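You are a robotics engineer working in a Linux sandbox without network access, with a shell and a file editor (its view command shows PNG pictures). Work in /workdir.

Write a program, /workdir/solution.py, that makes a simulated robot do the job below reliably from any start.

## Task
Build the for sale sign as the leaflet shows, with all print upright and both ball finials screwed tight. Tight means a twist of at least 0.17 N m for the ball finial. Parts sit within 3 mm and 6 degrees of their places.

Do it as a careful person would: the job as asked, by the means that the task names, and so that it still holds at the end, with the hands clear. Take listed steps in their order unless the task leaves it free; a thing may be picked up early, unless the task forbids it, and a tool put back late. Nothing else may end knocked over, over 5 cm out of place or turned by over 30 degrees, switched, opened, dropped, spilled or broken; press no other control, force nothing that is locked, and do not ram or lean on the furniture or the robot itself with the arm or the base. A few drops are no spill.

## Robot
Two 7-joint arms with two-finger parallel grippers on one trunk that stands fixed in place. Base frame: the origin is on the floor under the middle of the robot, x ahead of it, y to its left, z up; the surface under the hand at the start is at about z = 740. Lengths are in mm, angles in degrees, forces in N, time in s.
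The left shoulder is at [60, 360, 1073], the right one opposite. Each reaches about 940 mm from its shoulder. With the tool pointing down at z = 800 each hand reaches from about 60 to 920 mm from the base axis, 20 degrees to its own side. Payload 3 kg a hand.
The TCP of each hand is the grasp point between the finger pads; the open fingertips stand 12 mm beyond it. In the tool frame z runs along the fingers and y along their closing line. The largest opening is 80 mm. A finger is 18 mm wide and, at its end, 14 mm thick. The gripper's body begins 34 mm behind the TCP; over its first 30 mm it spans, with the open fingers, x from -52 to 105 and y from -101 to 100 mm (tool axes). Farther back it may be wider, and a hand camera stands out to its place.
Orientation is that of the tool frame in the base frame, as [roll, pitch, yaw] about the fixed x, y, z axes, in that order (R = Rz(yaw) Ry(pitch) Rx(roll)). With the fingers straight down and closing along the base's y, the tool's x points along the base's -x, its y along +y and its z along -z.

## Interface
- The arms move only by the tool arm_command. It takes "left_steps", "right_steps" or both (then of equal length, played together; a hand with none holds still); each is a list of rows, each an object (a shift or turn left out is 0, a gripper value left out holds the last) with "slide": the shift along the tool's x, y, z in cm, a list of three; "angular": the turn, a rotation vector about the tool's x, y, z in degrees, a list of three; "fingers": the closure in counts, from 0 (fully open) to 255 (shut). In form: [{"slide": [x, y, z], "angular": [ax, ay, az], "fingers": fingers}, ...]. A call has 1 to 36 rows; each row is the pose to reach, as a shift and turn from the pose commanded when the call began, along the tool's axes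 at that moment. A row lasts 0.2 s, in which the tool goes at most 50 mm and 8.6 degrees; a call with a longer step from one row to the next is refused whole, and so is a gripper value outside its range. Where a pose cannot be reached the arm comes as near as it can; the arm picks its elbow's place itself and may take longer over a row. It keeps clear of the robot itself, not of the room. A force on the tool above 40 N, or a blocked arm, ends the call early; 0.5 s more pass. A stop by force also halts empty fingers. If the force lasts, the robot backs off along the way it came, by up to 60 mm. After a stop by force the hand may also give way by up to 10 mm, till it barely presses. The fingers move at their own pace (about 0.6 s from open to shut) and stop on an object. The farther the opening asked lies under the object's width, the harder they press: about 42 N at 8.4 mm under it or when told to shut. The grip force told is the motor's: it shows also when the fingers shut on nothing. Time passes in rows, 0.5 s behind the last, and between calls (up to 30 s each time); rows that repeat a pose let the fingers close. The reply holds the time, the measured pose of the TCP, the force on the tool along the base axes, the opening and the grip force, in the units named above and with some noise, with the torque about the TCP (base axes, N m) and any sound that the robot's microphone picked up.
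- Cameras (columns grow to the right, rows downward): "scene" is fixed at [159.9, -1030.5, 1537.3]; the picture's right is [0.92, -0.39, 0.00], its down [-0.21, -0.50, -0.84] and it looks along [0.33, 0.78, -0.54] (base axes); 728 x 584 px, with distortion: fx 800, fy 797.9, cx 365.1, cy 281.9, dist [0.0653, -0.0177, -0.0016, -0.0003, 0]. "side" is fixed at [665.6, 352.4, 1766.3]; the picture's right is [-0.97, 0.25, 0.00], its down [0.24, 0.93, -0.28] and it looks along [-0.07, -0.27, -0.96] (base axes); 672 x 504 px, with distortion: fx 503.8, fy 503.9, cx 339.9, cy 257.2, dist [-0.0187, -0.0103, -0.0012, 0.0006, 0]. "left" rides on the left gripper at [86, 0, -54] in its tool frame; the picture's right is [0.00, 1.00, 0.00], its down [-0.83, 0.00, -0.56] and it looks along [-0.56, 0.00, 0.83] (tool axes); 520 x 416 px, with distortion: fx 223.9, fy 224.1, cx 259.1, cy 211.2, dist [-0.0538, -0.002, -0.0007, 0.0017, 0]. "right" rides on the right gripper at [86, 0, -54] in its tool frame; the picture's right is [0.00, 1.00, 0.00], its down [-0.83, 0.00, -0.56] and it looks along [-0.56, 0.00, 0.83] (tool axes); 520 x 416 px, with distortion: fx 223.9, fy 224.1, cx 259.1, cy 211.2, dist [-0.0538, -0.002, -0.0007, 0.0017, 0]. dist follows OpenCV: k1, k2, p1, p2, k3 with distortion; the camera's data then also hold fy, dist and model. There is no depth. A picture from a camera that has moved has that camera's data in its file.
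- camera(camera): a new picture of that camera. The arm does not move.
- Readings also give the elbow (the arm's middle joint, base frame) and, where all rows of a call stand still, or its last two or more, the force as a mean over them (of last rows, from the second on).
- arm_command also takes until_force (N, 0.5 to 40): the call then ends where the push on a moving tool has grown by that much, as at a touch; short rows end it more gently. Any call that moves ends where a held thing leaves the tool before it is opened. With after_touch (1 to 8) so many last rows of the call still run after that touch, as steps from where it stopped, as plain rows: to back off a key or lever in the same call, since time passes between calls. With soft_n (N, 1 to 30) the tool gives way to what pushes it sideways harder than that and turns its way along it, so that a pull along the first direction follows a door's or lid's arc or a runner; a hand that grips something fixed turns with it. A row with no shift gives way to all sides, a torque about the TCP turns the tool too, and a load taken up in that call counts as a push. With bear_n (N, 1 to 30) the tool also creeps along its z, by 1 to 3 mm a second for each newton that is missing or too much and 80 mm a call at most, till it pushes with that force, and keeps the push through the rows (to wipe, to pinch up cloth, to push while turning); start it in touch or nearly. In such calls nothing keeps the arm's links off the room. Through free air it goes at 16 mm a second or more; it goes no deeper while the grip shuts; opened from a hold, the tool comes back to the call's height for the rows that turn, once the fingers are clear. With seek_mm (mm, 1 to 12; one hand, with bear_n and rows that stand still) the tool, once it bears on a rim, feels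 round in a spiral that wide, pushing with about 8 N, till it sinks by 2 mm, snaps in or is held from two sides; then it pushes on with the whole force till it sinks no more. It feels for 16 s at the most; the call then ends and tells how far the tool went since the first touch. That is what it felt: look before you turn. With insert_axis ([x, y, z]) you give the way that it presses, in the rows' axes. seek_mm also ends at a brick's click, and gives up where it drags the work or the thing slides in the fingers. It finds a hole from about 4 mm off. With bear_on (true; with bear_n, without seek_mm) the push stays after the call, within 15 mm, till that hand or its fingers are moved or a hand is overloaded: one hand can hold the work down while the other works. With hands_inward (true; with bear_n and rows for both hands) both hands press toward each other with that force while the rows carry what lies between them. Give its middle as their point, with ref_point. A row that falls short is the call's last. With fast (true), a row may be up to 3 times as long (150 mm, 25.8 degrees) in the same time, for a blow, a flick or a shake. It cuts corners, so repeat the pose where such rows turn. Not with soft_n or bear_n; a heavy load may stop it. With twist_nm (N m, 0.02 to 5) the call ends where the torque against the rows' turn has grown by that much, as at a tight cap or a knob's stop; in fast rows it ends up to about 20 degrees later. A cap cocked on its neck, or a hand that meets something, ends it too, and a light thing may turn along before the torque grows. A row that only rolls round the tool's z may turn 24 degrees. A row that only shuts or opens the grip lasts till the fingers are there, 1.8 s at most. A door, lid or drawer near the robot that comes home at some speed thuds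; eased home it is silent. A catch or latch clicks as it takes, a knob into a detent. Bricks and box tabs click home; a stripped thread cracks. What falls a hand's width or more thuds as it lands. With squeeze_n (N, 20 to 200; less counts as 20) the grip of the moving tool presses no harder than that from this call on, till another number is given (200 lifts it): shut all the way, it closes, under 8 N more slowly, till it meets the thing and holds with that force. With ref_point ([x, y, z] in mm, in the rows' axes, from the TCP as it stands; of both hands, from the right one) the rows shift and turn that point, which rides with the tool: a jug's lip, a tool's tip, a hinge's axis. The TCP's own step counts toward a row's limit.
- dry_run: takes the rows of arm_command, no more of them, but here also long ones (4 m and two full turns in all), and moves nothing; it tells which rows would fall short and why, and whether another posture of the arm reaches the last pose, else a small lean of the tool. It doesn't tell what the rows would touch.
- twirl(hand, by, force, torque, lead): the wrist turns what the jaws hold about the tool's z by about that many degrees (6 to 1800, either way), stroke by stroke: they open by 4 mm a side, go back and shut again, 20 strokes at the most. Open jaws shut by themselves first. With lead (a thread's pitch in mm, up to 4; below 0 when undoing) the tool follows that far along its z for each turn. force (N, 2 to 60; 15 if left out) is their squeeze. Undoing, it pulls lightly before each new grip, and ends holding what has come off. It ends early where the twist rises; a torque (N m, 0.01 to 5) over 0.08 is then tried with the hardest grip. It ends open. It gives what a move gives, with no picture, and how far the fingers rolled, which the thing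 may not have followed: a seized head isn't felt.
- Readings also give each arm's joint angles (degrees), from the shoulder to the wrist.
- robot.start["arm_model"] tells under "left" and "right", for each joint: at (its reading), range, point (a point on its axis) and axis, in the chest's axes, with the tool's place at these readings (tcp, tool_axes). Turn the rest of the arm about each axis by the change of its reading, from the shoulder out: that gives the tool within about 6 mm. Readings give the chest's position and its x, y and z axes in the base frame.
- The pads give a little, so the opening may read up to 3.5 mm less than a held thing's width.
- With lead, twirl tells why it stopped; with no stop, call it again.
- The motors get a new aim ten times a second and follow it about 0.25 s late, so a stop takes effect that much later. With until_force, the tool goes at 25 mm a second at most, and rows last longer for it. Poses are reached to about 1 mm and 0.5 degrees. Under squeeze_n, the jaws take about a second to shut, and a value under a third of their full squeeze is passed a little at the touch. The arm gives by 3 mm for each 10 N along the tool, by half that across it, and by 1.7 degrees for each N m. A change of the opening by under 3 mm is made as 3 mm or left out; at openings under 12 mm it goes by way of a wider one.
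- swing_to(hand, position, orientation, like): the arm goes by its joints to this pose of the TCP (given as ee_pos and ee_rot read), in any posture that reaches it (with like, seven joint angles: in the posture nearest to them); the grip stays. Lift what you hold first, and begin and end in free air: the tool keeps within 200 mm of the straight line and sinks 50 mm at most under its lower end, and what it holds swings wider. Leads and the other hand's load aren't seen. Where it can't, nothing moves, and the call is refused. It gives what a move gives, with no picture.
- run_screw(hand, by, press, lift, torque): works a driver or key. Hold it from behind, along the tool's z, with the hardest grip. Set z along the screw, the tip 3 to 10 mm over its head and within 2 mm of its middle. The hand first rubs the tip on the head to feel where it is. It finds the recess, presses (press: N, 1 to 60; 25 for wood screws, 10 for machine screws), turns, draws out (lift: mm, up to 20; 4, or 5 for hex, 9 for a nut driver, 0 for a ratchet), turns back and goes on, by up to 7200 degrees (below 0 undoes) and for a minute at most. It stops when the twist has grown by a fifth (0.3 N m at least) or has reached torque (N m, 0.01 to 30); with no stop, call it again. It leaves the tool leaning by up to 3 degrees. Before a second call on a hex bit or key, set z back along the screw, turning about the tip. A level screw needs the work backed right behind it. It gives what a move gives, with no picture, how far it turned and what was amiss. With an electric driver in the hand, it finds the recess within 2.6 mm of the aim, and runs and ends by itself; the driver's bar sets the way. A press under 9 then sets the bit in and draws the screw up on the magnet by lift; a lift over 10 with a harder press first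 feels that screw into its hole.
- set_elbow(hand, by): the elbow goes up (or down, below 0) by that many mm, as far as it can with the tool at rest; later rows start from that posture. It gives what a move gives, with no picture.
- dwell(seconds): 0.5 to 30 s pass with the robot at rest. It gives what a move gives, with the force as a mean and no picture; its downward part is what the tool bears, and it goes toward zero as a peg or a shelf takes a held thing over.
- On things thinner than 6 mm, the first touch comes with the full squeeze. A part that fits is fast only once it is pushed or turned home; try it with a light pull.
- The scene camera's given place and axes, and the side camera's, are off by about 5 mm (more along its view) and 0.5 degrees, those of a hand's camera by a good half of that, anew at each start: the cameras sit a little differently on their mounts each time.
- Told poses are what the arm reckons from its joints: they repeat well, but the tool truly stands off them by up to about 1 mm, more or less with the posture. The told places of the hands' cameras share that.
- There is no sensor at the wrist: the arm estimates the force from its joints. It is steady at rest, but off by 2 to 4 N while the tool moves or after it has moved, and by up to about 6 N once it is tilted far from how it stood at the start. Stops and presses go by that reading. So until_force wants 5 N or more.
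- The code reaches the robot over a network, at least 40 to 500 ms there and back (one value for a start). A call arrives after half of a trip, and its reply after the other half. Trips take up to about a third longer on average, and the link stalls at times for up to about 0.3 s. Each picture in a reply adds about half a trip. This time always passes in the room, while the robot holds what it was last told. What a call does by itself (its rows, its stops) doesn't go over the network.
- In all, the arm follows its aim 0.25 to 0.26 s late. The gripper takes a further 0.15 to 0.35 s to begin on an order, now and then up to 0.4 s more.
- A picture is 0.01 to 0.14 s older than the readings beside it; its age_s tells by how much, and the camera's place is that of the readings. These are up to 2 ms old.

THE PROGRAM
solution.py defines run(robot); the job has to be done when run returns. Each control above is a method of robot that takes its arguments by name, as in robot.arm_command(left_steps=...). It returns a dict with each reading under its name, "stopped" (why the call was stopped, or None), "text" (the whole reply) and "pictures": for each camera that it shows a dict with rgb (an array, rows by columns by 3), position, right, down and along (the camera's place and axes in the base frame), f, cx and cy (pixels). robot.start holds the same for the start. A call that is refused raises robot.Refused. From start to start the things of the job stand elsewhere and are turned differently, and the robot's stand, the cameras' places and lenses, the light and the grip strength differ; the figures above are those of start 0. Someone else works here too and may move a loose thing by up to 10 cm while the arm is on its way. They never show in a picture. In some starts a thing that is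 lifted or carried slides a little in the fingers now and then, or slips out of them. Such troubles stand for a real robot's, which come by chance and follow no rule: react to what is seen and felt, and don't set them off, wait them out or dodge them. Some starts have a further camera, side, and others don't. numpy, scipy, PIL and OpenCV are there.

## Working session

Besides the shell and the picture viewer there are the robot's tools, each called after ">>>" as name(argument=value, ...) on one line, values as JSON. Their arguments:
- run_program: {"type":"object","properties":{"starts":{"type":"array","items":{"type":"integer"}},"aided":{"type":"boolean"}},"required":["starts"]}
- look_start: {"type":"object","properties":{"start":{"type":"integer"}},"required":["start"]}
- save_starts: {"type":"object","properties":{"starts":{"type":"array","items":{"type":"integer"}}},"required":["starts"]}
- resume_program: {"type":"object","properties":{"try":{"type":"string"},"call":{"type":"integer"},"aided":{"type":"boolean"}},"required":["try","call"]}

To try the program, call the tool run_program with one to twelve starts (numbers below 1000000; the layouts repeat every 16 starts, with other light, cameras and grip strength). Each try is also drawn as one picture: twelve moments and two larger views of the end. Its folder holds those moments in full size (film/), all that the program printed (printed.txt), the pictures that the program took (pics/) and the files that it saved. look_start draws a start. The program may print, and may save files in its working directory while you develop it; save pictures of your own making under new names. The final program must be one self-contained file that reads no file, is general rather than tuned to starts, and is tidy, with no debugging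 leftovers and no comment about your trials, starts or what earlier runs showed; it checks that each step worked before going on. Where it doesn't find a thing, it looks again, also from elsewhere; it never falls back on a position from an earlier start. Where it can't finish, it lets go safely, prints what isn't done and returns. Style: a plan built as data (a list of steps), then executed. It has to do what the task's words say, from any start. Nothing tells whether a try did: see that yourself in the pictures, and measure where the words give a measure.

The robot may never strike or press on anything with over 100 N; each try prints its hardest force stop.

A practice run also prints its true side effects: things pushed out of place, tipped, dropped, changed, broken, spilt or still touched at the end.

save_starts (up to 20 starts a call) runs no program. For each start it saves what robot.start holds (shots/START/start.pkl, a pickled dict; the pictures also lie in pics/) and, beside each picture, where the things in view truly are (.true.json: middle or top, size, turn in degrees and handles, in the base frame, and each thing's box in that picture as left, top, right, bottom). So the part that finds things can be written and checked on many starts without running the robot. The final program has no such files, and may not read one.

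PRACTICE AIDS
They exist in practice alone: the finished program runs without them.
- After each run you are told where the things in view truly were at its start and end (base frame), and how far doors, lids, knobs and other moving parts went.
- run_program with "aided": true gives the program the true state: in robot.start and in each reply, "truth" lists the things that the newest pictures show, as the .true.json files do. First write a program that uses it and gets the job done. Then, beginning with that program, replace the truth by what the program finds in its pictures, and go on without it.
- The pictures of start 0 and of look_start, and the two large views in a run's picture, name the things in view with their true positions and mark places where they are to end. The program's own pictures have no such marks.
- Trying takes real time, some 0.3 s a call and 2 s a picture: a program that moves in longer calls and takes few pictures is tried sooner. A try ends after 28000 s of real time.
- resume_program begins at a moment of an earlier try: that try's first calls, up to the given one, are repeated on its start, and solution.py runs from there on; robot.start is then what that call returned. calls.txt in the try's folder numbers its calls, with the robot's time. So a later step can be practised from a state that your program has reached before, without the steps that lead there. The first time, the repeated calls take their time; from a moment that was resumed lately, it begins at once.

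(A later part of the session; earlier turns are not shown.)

View /workdir/tmp/s.png

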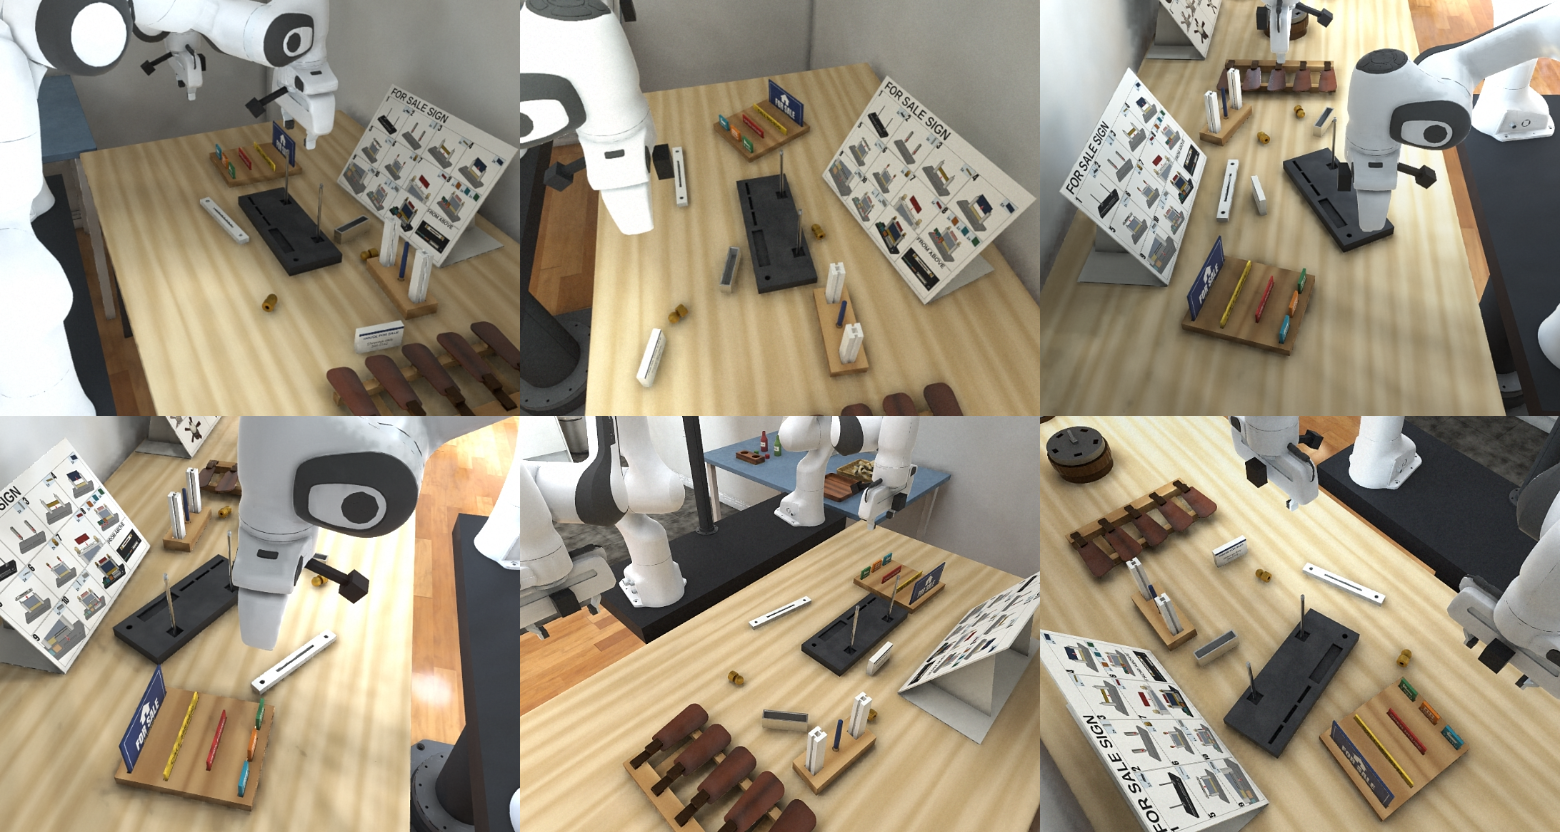

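```bash
cd /workdir && wc -l src/*.py && cat src/h_builder.py
```

```text
   110 src/a_head.py
    74 src/b_kin.py
   253 src/c_parts.py
   559 src/d_planner.py
   133 src/e_views.py
   363 src/f_finding.py
   248 src/f_scene.py
   135 src/g_arm.py
   649 src/h_builder.py
  2524 total


# ---------------------------------------------------------------- getting about and looking

PARK = (330, 600, TRANSIT)
ASIDE = (470, 360, TRANSIT)
# Poses for looking over the table, for the left arm: x, y, z, yaw and lean.
SURVEY = [(440, 420, 1110, 0, 0), (660, 430, 1110, 0, 0), (660, 170, 1110, 0, 0), (440, 100, 1110, 0, 0),
          (720, 110, 1100, 180, -25), (770, 380, 1100, 180, -25)]
SECOND_SURVEY = [(480, 300, 1080, 0, -30), (540, 20, 1080, 0, -30), (620, 60, 1080, 180, -10), (830, 240, 1090, 180, -35),
                 (620, 440, 1080, 180, -10)]


def points_of(kind, at):
    return carry(at @ kind.boxes[0], np.vstack([CORNERS, CORNERS / 2]))


class Crew:
    """The two arms, with what they hold and what they know. Takes them about and has them look."""

    def __init__(self, robot):
        self.robot, self.arms = robot, {side: Arm(robot, side) for side in ("left", "right")}
        self.scene = Scene({side: inv(arm.at) @ told_pose(robot.start["pictures"][side]) for side, arm in self.arms.items()})
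        self.planner = Planner({side: arm.chain for side, arm in self.arms.items()}, self.scene.things)
        self.tones = {}                 # how the table last looked to each camera
        self.lost = {}                  # the parts that have to be looked for, and where each was last
        self.held = self.hold = None    # the part in a hand, and the Choice with which it is held

    def holding(self):
        """The arm that holds a part; the part's pose is brought up to date."""
        if self.held:
            arm = self.arms[self.hold.side]
            self.held.pose = arm.at @ inv(self.hold.grip)
            return arm

    def lose(self, part):
        self.lost[part], part.pose, part.fitted, part.steps = part.pose, None, False, ()
        if part is self.held:
            self.held = self.hold = None

    def widest(self, part, tool, openings):
        """The first of these openings at which the fingers touch nothing."""
        gaps = clearance(tool @ hand_boxes(np.minimum(openings, 80))[:, :6], self.planner.obstacles(part)[1:])
        return min(80, next((opening for opening, gap in zip(openings, gaps) if gap > 2), openings[-1]))

    def let_go(self):
        arm, part, width = self.holding(), self.held, self.hold.width
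        self.held = self.hold = None
        arm.grip(self.widest(part, arm.at, width + np.array([14, 9, FINGER_ROOM])))
        arm.lift(50, until_force=20)

    # ---- getting about

    def rise(self, arm):
        """Takes a hand straight up out of the work."""
        if arm.aim[2, 3] > TRANSIT - 25:
            return
        other, way = self.arms[other_side(arm.side)], pose(np.linspace(0, TRANSIT - arm.at[2, 3], 6)[:, None, None] * UP) @ arm.boxes()
        if other.at[2, 3] > arm.at[2, 3] and not other.width and clearance(way, other.boxes(), 30.0).min() < 25:
            self.park(other)
        load = self.held.boxes() if arm is self.holding() else NO_BOXES
        height = max(self.planner.sky() - bounds(np.concatenate([arm.hand(), load]))[0][:, 2].min(), 0)
        hover = moved(arm.aim, height * UP)
        if len(load):
            snug = clearance(load[None], self.planner.obstacles(self.held)[1:])[0] < 0
            if not arm.lift(height if snug else min(height, 25), until_force=15):
                part = self.held
                self.let_go()
                self.lose(part)
                raise Trouble(f"the {part.name} is caught")
        arm.follow(line(arm.aim, hover) + line(hover, self.planner.perches(arm.side, hover[None])[0]))

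    def park(self, arm):
        """Takes an arm to its own side, with a part no farther than the table goes; tells whether it got there."""
        home = pose(arm.own(*(ASIDE if arm.width else PARK)), pointing(arm.own(0, 45, 0)[1]))
        if apart(arm.at, home)[0] < 20:
            return True
        self.rise(arm)
        return arm.swing(home) or arm.draw_back() and arm.swing(home)

    def use(self, side):
        """One arm, with the other out of its way."""
        arm, other = self.arms[side], self.arms[other_side(side)]
        if not (self.park(other) or self.park(arm) and self.park(other)):
            raise Hitch("the arms are in each other's way")
        return arm

    def travel(self, arm, reach):
        self.rise(arm)
        if not (arm.swing(reach.perch, reach.joints) or self.park(arm) and arm.swing(reach.perch, reach.joints)):
            self.planner.shunned.append(reach.tool)
            raise Hitch(f"the {arm.side} arm cannot swing to its place")

    # ---- looking

    def look(self, arm):
        self.holding()
        picture = self.robot.camera(camera=arm.side)["pictures"][arm.side]
        blinds = np.concatenate([arm.hand()[:6], [arm.at @ PALM], self.arms[other_side(arm.side)].boxes()])
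        view = View(picture, arm.side, arm.at, self.scene.mounts, blinds, self.scene.boxes(), self.tones.get(arm.side))
        self.tones[arm.side] = view.table_tone
        compare(self, arm, blinds)  #DEV
        return view

    def free_sides(self):
        return [side for side in ("right", "left") if not self.held or side != self.hold.side]

    def tour(self, stations):
        """Views from high over the table."""
        views = []
        for side in self.free_sides():
            arm = self.use(side)
            self.rise(arm)
            arm.grip(80)
            views += [self.look(arm) for x, y, z, yaw, lean in stations if arm.swing(pose(arm.own(x, y, z), pointing(yaw, lean)))]
        return views

    def visit(self, arm, lookout):
        """Takes an open hand to a lookout; tells whether it got there."""
        self.rise(arm)
        if arm.opening < 75:
            arm.grip(80)
        return arm.swing(lookout.perch, lookout.joints) and arm.follow(line(arm.aim, lookout.hover) + line(lookout.hover, lookout.tool, 25))

    def circle(self, points, distance, *seen, sides=None):
        """Views of some points from above and from several sides. The things `seen` are those looked at."""
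        blinds = self.scene.boxes(*seen)
        plans = [(side, list(itertools.islice(self.planner.lookouts(side, points, distance, 55, blinds), 3)))
                 for side in sides or self.free_sides()]
        views = []
        for side, lookouts in sorted(plans, key=lambda plan: sum(lookout.cost - 40 for lookout in plan[1])):
            if len(views) < 3:
                views += [self.look(self.arms[side]) for lookout in lookouts if self.visit(self.use(side), lookout)]
        return views

    def close_views(self, part, at):
        return self.circle(points_of(part.kind, at), 170 + part.kind.size.max() / 3, part)

    def survey(self):
        """Finds all things, and how the cameras sit on the hands."""
        scene = self.scene
        for stations in (SURVEY, SURVEY + SECOND_SURVEY, SURVEY + SECOND_SURVEY):
            for thing in scene.things:
                thing.pose = None
            views, missing = self.tour(stations), ["base"]
            if "base" not in scene.survey(views, "base", "leaflet"):
                for side in self.arms:
                    views += self.circle(points_of(scene.base.kind, scene.base.pose), 380, scene.base, sides=[side])
                missing = scene.survey(views, "rack", "stand", *LOOSE) if scene.calibrate(views) else missing
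            log('SURVEY missing',missing,{k:(m[:3,3].round(1),rotvec(m[:3,:3]).round(2).tolist()) for k,m in scene.mounts.items()})  #DEV
            if not missing:
                self.planner.clutter = clutter_in(views, scene.boxes())
                scene.note_backdrops(views)
                return
        raise Lost("not found: " + ", ".join(missing))

    def measure(self, part, rough):
        """Takes a close look at a part that is about at a pose; tells whether it is there."""
        scene, views = self.scene, self.close_views(part, rough)
        for step in pending(scene.things):
            seat = scene.base.pose @ pose(step.seat)
            if isinstance(step, Fit) and step.part == part.name and misfit(part.kind, rough, seat)[0] < 25:
                if scene.seated(part, [view for view in views if scene.anchor(view, seat @ part.kind.boxes)], seat):
                    part.pose, part.fitted, part.steps = seat, True, (step,)
                    return True
        last = self.lost.get(part, rough)
        part.pose = scene.identify(part, views, rough, last) if views else None
        if part.pose is None:
            return False
        if part.holder and not np.less(misfit(part.kind, part.pose, last), (8, 10)).all():
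            part.holder = None
        return True

    def take_stock(self):
        """Looks over the table anew, and hunts for the parts that are not where they were."""
        scene, views = self.scene, []
        for stations in (SURVEY, SECOND_SURVEY, SURVEY):
            views = views[-12:] + self.tour(stations)
            missing = [holder for holder in scene.named("base", "rack", "stand")
                       if not scene.follow(holder, views) and len(scene.group(holder)) > 1]
            for part in scene.parts():
                if part is not self.held and not scene.shows(part, views) and not scene.shows(part, self.close_views(part, part.pose)):
                    self.lose(part)
            for part, last in list(self.lost.items()):
                if any(self.measure(part, rough) for rough in scene.traces(part, views, last)):
                    del self.lost[part]
            missing += self.lost
            if not missing:
                return
        raise Lost("not found: " + ", ".join(thing.name for thing in missing))

    def watch(self, later, dip):
        """Has the free hand watch the held part, which is going to move to a pose. Returns the arms that see it."""
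        arm, part = self.holding(), self.held
        observer = self.arms[other_side(arm.side)]
        there = later @ self.hold.grip
        postures = arm.chain.solve(there[None], arm.joints[None])[0][0], arm.joints
        busy = np.concatenate([link_boxes(arm.chain, joints) for joints in postures]
                              + [between(there, moved(arm.at, 60 * UP), share) @ hand_boxes(60) for share in (0, 0.3, 0.6, 1)])
        points = points_of(part.kind, part.pose @ pose((0, 0, -8), np.diag((1, 1, min(1, 70 / part.kind.size[2])))))
        blinds = np.concatenate([self.scene.boxes(part, *self.scene.named("rod")), arm.boxes()])
        for distance in 150 + part.kind.size.max() / 2.5, 330:
            lookouts = self.planner.lookouts(observer.side, points, distance, dip + distance // 300 * 15, blinds, busy, arm.at[:3, 1])
            for lookout in itertools.islice(lookouts, 4):
                log('   lookout',round(lookout.cost,1),carry(inv(arm.at),carry(lookout.tool,LENS)))  #DEV
                if self.visit(observer, lookout):
                    return [observer, arm]
        self.park(observer)
        return [arm]

    def gauge(self, watchers, at_sign=False):
        """Measures how the held part sits between the fingers."""
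        arm, part, before = self.holding(), self.held, self.hold.grip
        views = [self.look(watcher) for watcher in watchers]
        if at_sign and not self.scene.align(views, part.boxes()):
            self.planner.shunned += [watcher.at for watcher in watchers]
            raise Trouble("the sign is not where it was")
        match = self.scene.in_hand(part, views, arm.at, self.hold.width)
        if match.score() < SEEN:
            self.planner.shunned += [watcher.at for watcher in watchers]
            raise Trouble(f"the {part.name} is not seen between the fingers")
        d = inv(arm.at) @ match.pose @ self.hold.grip  #DEV
        log('   gauge',d[:3,3],rotvec(d[:3,:3]),'s',round(match.score(),2),round(match.agreement,2),round(match.support,2))  #DEV
        part.pose, self.hold = match.pose, self.hold._replace(grip=inv(match.pose) @ arm.at)
        if max(apart(before, self.hold.grip)) > 7:
            raise Hitch(f"the {part.name} has slid between the fingers")

    def confirm(self, part, place, views):
        """Makes sure that a part sits at a place of the sign; if the views leave a doubt, by a close look."""
        scene = self.scene
        part.pose = scene.base.pose @ place
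        if scene.seated(part, views, part.pose):
            return True
        views = [view for view in self.close_views(part, part.pose) if scene.anchor(view, part.boxes())]
        return scene.seated(part, views, part.pose)


# ---------------------------------------------------------------- doing the work

SNUG, TIGHT = 0.12, 0.18    # N m
MOST_TROUBLES = 8       # in one step of the plan
MOST_MOVES = 24
# Where to try for a hole, off the place at which it is seen: along the part, across it, and its two ends across in opposite ways.
NUDGES = [(0, 0, 0), (0, 0, 0), (0, 0.7, 0), (0, -0.7, 0), (0.7, 0, 0), (-0.7, 0, 0), (0, 0, 0.65), (0, 0, -0.65),
          (0.6, 0.7, 0), (-0.6, -0.7, 0), (0.6, -0.7, 0), (-0.6, 0.7, 0), (0, 1.3, 0), (0, -1.3, 0), (1.4, 0, 0), (-1.4, 0, 0)]


def nudges(kind):
    return [flat(x, y, 0, 0 if kind.round else min(np.degrees(2 * ends / kind.size[0]), 2)) for x, y, ends in NUDGES]


class Builder(Crew):
    """Carries out the plan, looking before and after each move of a part."""

    def __init__(self, robot):
        super().__init__(robot)
        self.site = None        # where the base still has to go
        self.awkward = []       # parts that are to be set within easy reach as soon as that can be done

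    # ---- picking and placing

    def take(self, part, choice):
        """Picks a part up."""
        arm, reach = self.use(choice.side), choice.reach
        log('TAKE',part.name,choice.side,round(choice.cost),'w',choice.width,choice.grip[:3,3],'z',choice.grip[:3,2],'tilt',round(np.degrees(np.arccos(-reach.tool[2,2].clip(-1,1)))))  #DEV
        self.travel(arm, reach)
        self.planner.shunned.append(reach.tool)
        way = unit(UP - reach.tool[2, 1] * reach.tool[:3, 1])
        above = moved(reach.tool, 60 * way)
        arm.grip(self.widest(part, above, [80, 60, 40, choice.width + 8]))
        views = [self.look(arm)]
        arm.go(max(reach.hover, moved(above, 20 * UP), key=lambda at: at[2, 3]))
        arm.ease_to(above)
        shift = self.scene.sighted(part, views + [self.look(arm)], reach.tool)
        if shift is None:
            self.lose(part)
            raise Trouble(f"the {part.name} is not where it was")
        tool = shift @ reach.tool
        arm.grip(self.widest(part, tool, choice.width + np.array([24, 16, 10, FINGER_ROOM])))
        arm.ease_to(moved(tool, 20 * way))
        skimming = np.ptp(carry(inv(tool) @ part.boxes()[0], CORNERS)[:, 2]) < 9
        arm.go(moved(tool, -3 * skimming * way), 3, until_force=6 if skimming else 8)
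< truncated lines 294-339 >
... self.gauge(self.watch(reach.part, 15))
        tool = part.pose @ choice.grip
        if room_between(self.hold, [choice])[0] < 0.5 or apart(tool, choice.reach.tool)[1] > 15:
            return
        back = tool @ pose((0, 0, -STAND_OFF))
        self.travel(taker, choice.reach._replace(perch=back, tool=reach.tool))
        self.planner.shunned.append(reach.tool)
        taker.grip(min(choice.width + 14, 80))
        taker.go(tool @ pose((0, 0, -70)), 20)
        grasped = taker.go(tool, until_force=8)
        if grasped:
            taker.grip(0)
        if not (grasped and taker.pinches(choice.width)):
            taker.grip(min(choice.width + 14, 80))
            taker.go(back, 15)
            raise Trouble(f"the {taker.side} hand has missed the {part.name}")
        self.planner.shunned.pop()
        width, self.hold, taker.width = self.hold.width, choice._replace(cost=0.0), choice.width
        giver.grip(min(width + 14, 80))
        giver.go(giver.aim @ pose((0, 0, -60)), until_force=14)
        giver.go(giver.aim @ pose((0, 0, 60 - STAND_OFF)), 20)
        taker.follow([taker.aim])

    def above(self, place, height):
        """The tool's pose at which the held part is at some height over a place of the sign."""
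        return moved(self.scene.base.pose @ place, height * UP) @ self.hold.grip

    def headroom(self, place, step):
        """How far above its place the hand has to let go of the held part."""
        site = Site((self.scene.base.pose @ place)[None], np.zeros(1), step.slide)
        for _, reach in self.planner.with_grips(self.held, [self.hold], site, -1.5):
            return (reach.tool - self.above(place, 0))[2, 3]
        raise Hitch(f"the hand cannot take the {step.part} to its seat")

    def enter(self, place, step, watchers):
        """Gets the foot of the held part into the mouth of its seat; tells whether that worked."""
        arm, part = self.holding(), self.held

        def inside():
            foot = carry(inv(self.scene.base.pose @ place) @ part.pose, frame(*part.kind.size[:2], 0))
            log('   poke',nudge[:2,3],round(yaw_of(nudge),1),'foot',foot.mean(0)-(0,0,step.depth),round(foot[:,2].max()-step.depth,1))  #DEV
            return foot[:, 2].max() < step.depth - 1.6
        for nudge in nudges(part.kind):
            self.headroom(place, step)
            arm.land(self.above(place @ nudge, step.depth + 2.5))
            arm.lift(-7.5, 1.2, until_force=5)
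            self.holding()
            if step.feel and not inside():
                arm.seek()
            self.gauge(watchers, True)
            if inside():
                return True
            arm.lift(7, 4)
        return False

    def sink(self, place, step):
        """Lowers the held part from the mouth as far as the hand can follow; tells whether that worked."""
        arm, height = self.holding(), self.headroom(place, step)
        end = self.above(place, height)[2, 3]
        for nudge in nudges(self.held.kind)[1:9]:
            if arm.at[2, 3] < end + 12 or arm.lift(end + 8 - arm.at[2, 3], until_force=7):
                arm.lift(end - arm.at[2, 3] - 3 * (height < 0.1), 2, until_force=6)
            left = arm.at[2, 3] - end
            log('   sink','left',round(left,1),'height',round(height,1))  #DEV
            if left < 2.2:
                return True
            if step.feel:
                arm.seek()
            else:
                arm.go(self.above(place @ nudge, height + left + 1.5), 1.5, until_force=10)
        return False

    def insert(self, reach, step):
        """Puts the held part into its seat and lets go of it."""
        part, arm, place = self.held, self.holding(), inv(self.scene.base.pose) @ reach.part
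        watchers = self.present(reach, step.depth + 14)
        self.gauge(watchers, True)
        self.headroom(place, step)
        arm.ease_to(self.above(place, step.depth + 7))
        self.gauge(watchers, True)
        if not (self.enter(place, step, watchers) and self.sink(place, step)):
            self.planner.shunned.append(reach.tool)
            raise Trouble(f"the {part.name} does not go in")
        self.let_go()
        part.pose = self.scene.base.pose @ place
        views = [self.look(watcher) for watcher in watchers]
        self.scene.align(views, part.boxes())
        self.park(watchers[0])
        if not self.confirm(part, place, views):
            self.lose(part)
            raise Trouble(f"the {part.name} does not sit in its seat")
        part.fitted, part.steps = True, (step,)

    def fetch(self, part, choice, end):
        """Slides a lying round part nearer."""
        arm, reach = self.use(choice.side), choice.reach
        log('FETCH',part.name)  #DEV
        self.travel(arm, reach)
        arm.go(reach.hover, opening=50)
        arm.ease_to(moved(reach.tool, 20 * UP))
        if arm.go(reach.tool, 3, until_force=8):
            arm.grip(0)
            arm.go(end, 6, until_force=10)
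            arm.grip(50)
        arm.lift(30, 10)
        rough = moved(part.pose, (end - reach.tool)[:3, 3])
        if not self.measure(part, rough):
            part.pose = rough
            self.lose(part)
            raise Trouble(f"the {part.name} has rolled away")

    # ---- making room

    def clear(self, part):
        """Brings an awkward part nearer or to the open table, if it can be got at now; tells whether it did."""
        planner = self.planner
        at, keep_free = (planner.base.pose, NO_BOXES) if self.site is None else (self.site, planner.sweep(self.site))
        bearable = AWKWARD if self.site is None and planner.spare("post") else 3 * AWKWARD
        starts = [start for start in planner.choices(part, [site_of(part)]) if start.reach.cost < bearable]
        ways = list(planner.relays(part, starts, *planner.outlook(part, at), keep_free, 2 * REGRIP_COST)) if starts else []
        if ways:
            start, move = min(ways, key=lambda way: way[0].cost + way[1].cost)
            self.take(part, start)
            self.set_down(move.reach)
            self.awkward.remove(part)
            return True
        pull = planner.fetch(part)
        if pull and pull[0].cost < 30:
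            self.fetch(part, *pull)
            return True
        return False

    def haul(self):
        """Slides the base to its site by the two rods."""
        base, arms, hauls = self.scene.base, list(self.arms.values()), self.planner.hauls(self.site)
        if not hauls:
            self.site = None
            return
        log('HAUL')  #DEV
        for arm in arms:
            self.park(arm)
        for arm in arms:
            self.travel(arm, hauls[arm.side])
        grips = [inv(base.pose) @ hauls[arm.side].tool for arm in arms]
        if not self.scene.align([self.look(arm) for arm in arms], base.boxes()):
            raise Trouble("the base is not where it was")
        start, shares = base.pose, np.linspace(0, 1, 37)[1:]
        together(arms, [[between(arm.aim, hauls[arm.side].hover, share) for share in shares[3::4]] for arm in arms], 40)
        if together(arms, [[between(arm.aim, start @ grip, share) for share in shares[2::3]] for arm, grip in zip(arms, grips)]):
            for arm in arms:
                arm.grip(0)
        if all(arm.pinches(8) for arm in arms):
            together(arms, [[between(start, self.site, share) @ grip for share in shares] for grip in grips])
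            at = between(*(arm.at @ inv(grip) for arm, grip in zip(arms, grips)), 0.5)
            shift_along(self.scene.things, base, flat(*at[:2, 3], TABLE, yaw_of(at)))
        for arm in arms:
            arm.grip(40)
        together(arms, [[moved(arm.aim, 150 * share * UP) for share in shares[3::4]] for arm in arms])
        if not self.scene.follow(base, self.circle(points_of(base.kind, base.pose), 380, *self.planner.sign())):
            raise Trouble("the base is not where it was slid")
        if np.less(apart(base.pose, self.site), (10, 4)).all():
            self.site = None

    def review(self):
        """Notes which loose parts lie in the base's way or will be hemmed in."""
        planner = self.planner
        self.awkward = planner.hemmed_in(planner.base.pose if self.site is None else self.site)
        if self.site is not None:
            self.awkward += [part for part in planner.loose() if part not in self.awkward
                             and clearance(part.boxes()[None], planner.sweep(self.site), 20.0)[0] < 15]
        log('AWKWARD',[p.name for p in self.awkward])  #DEV

    def make_room(self, step):
        """Does one thing that makes room for the steps to come, if any is due; tells whether it did."""
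        if self.held:
            if self.held.name == step.part and self.site is None:
                return False
            self.put_away()
            return True
        self.awkward = [part for part in self.awkward if not part.fitted and (part.name != step.part or self.site is not None)]
        if any(self.clear(part) for part in list(self.awkward)):
            return True
        if self.site is not None:
            self.haul()
            return True
        return False

    def put_away(self):
        move = self.planner.put_away(self.held, self.hold)
        if not move:
            raise Lost(f"there is no place for the {self.held.name}")
        self.set_down(move.reach)

    # ---- the steps of the plan

    def fit(self, step):
        """Takes a part one stage nearer to its seat."""
        planner, seat = self.planner, self.planner.seat(step)
        if not self.held:
            routes = [(part, choice) for part in planner.spare(step.part) if (choice := planner.route(part, seat))]
            if routes:
                return self.take(*min(routes, key=lambda route: route[1].cost))
            for part in planner.spare(step.part):
                if pull := planner.fetch(part):
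                    return self.fetch(part, *pull)
            self.lose(planner.spare(step.part)[0])
            raise Trouble(f"no arm has a way to bring the {step.part}")
        self.holding()
        move = planner.onward(self.held, self.hold, seat)
        log('MOVE',move and (move.goal,round(move.cost),round(np.degrees(np.arccos(-move.reach.tool[2,2].clip(-1,1)))),move.taker and (move.taker.grip[:3,3],move.taker.grip[:3,2],move.taker.width)))  #DEV
        if not move:
            self.put_away()
        elif move.goal == "seat":
            self.insert(move.reach, step)
        elif move.goal == "hand":
            self.hand_over(move.reach, move.taker)
        else:
            self.set_down(move.reach)

    def screw(self, step):
        """Turns a finial down its rod till it is tight."""
        part = next(thing for thing in self.scene.things if PLAN[PLAN.index(step) - 1] in thing.steps)
        side, reach = self.planner.upright_reach(part, part.pose, 14)
        arm, set_on = self.use(side), part.pose
        self.travel(arm, reach)
        arm.go(reach.hover, opening=45)
        arm.ease_to(reach.tool)
        snug = any(arm.twirl(1800, SNUG) for _ in range(6) if arm.at[2, 3] > reach.tool[2, 3] - 14)
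        log('   screwed',snug,(arm.at-reach.tool)[:3,3])  #DEV
        if snug:
            if not any(arm.twirl(120, TIGHT) for _ in range(3)):
                print(f"The fingers slip on the {part.name} before its twist is felt to reach {TIGHT} N m.")
            for _ in range(2):
                arm.wring(pose(arm.at[:3, 3], reach.tool[:3, :3]))
        arm.grip(45)
        arm.lift(45, 10)
        if not (snug and self.confirm(part, pose(step.seat), [])):
            part.pose = set_on
            raise Trouble(f"the {part.name} does not go down its rod")
        part.steps += (step,)

    def inspect(self):
        """Looks the finished sign over; a part that has not stayed in its seat is to be fitted anew."""
        base = self.scene.base
        views = self.circle(carry(base.pose, frame(300, 100, 60)), 330, *self.planner.sign())
        views = [view for view in views if self.scene.anchor(view, base.boxes())]
        for part in self.scene.parts():
            if not self.confirm(part, inv(base.pose) @ part.pose, views):
                self.lose(part)
        if self.lost:
            raise Trouble("a part has not stayed in its seat")

    def advance(self, step):
        if step is None:
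            self.inspect()
        elif isinstance(step, Screw):
            self.screw(step)
        elif not self.make_room(step):
            self.fit(step)

    def recover(self):
        """Gets the hands out of the work after a surprise, and learns anew how things stand."""
        for _ in range(3):
            try:
                arm = self.holding()
                if arm and not arm.width:
                    self.lose(self.held)
                for arm in sorted(self.arms.values(), key=lambda arm: bool(arm.width)):
                    self.park(arm)
                self.take_stock()
                return self.review()
            except Trouble as trouble:
                log('TROUBLE again',trouble)  #DEV
        raise Lost("the table cannot be looked over")

    def build(self):
        """Works through the plan, and last of all looks the sign over."""
        self.survey()
        site = Siting(self.planner).best()
        self.site = None if site is self.scene.base.pose else site
        log('SITE',(site-self.scene.base.pose)[:2,3],wrapped(yaw_of(site)-yaw_of(self.scene.base.pose)))  #DEV
        self.review()
        moves, troubles, reason = Counter(), Counter(), "a step makes no headway"
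        while True:
            step = next(iter(pending(self.scene.things)), None)
            moves[step] += 1
            try:
                self.advance(step)
                if step is None:
                    return
            except Hitch as hitch:
                log('HITCH',hitch)  #DEV
                reason = hitch
            except Trouble as trouble:
                log('TROUBLE',trouble)  #DEV
                reason = trouble
                troubles[step] += 1
                self.recover()
            if troubles[step] > MOST_TROUBLES or moves[step] > MOST_MOVES:
                raise Lost(str(reason))

    def finish(self):
        """Lays down what is still held and takes the hands away."""
        for _ in range(4):
            with contextlib.suppress(Trouble, Lost):
                if self.held and self.holding().width:
                    self.put_away()
        for arm in self.arms.values():
            with contextlib.suppress(Trouble):
                self.park(arm)


def run(robot):
    robot = Spy(robot)  #DEV
    builder = Builder(robot)
    robot.builder = builder  #DEV
    try:
        builder.build()
    except (Trouble, Lost) as reason:
        left = [f"{type(step).__name__.lower()} {step.part}" for step in pending(builder.scene.things)]
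        print(f"Stopped: {reason}. Not done: {', '.join(left) or 'the last check'}.")
    builder.finish()
```

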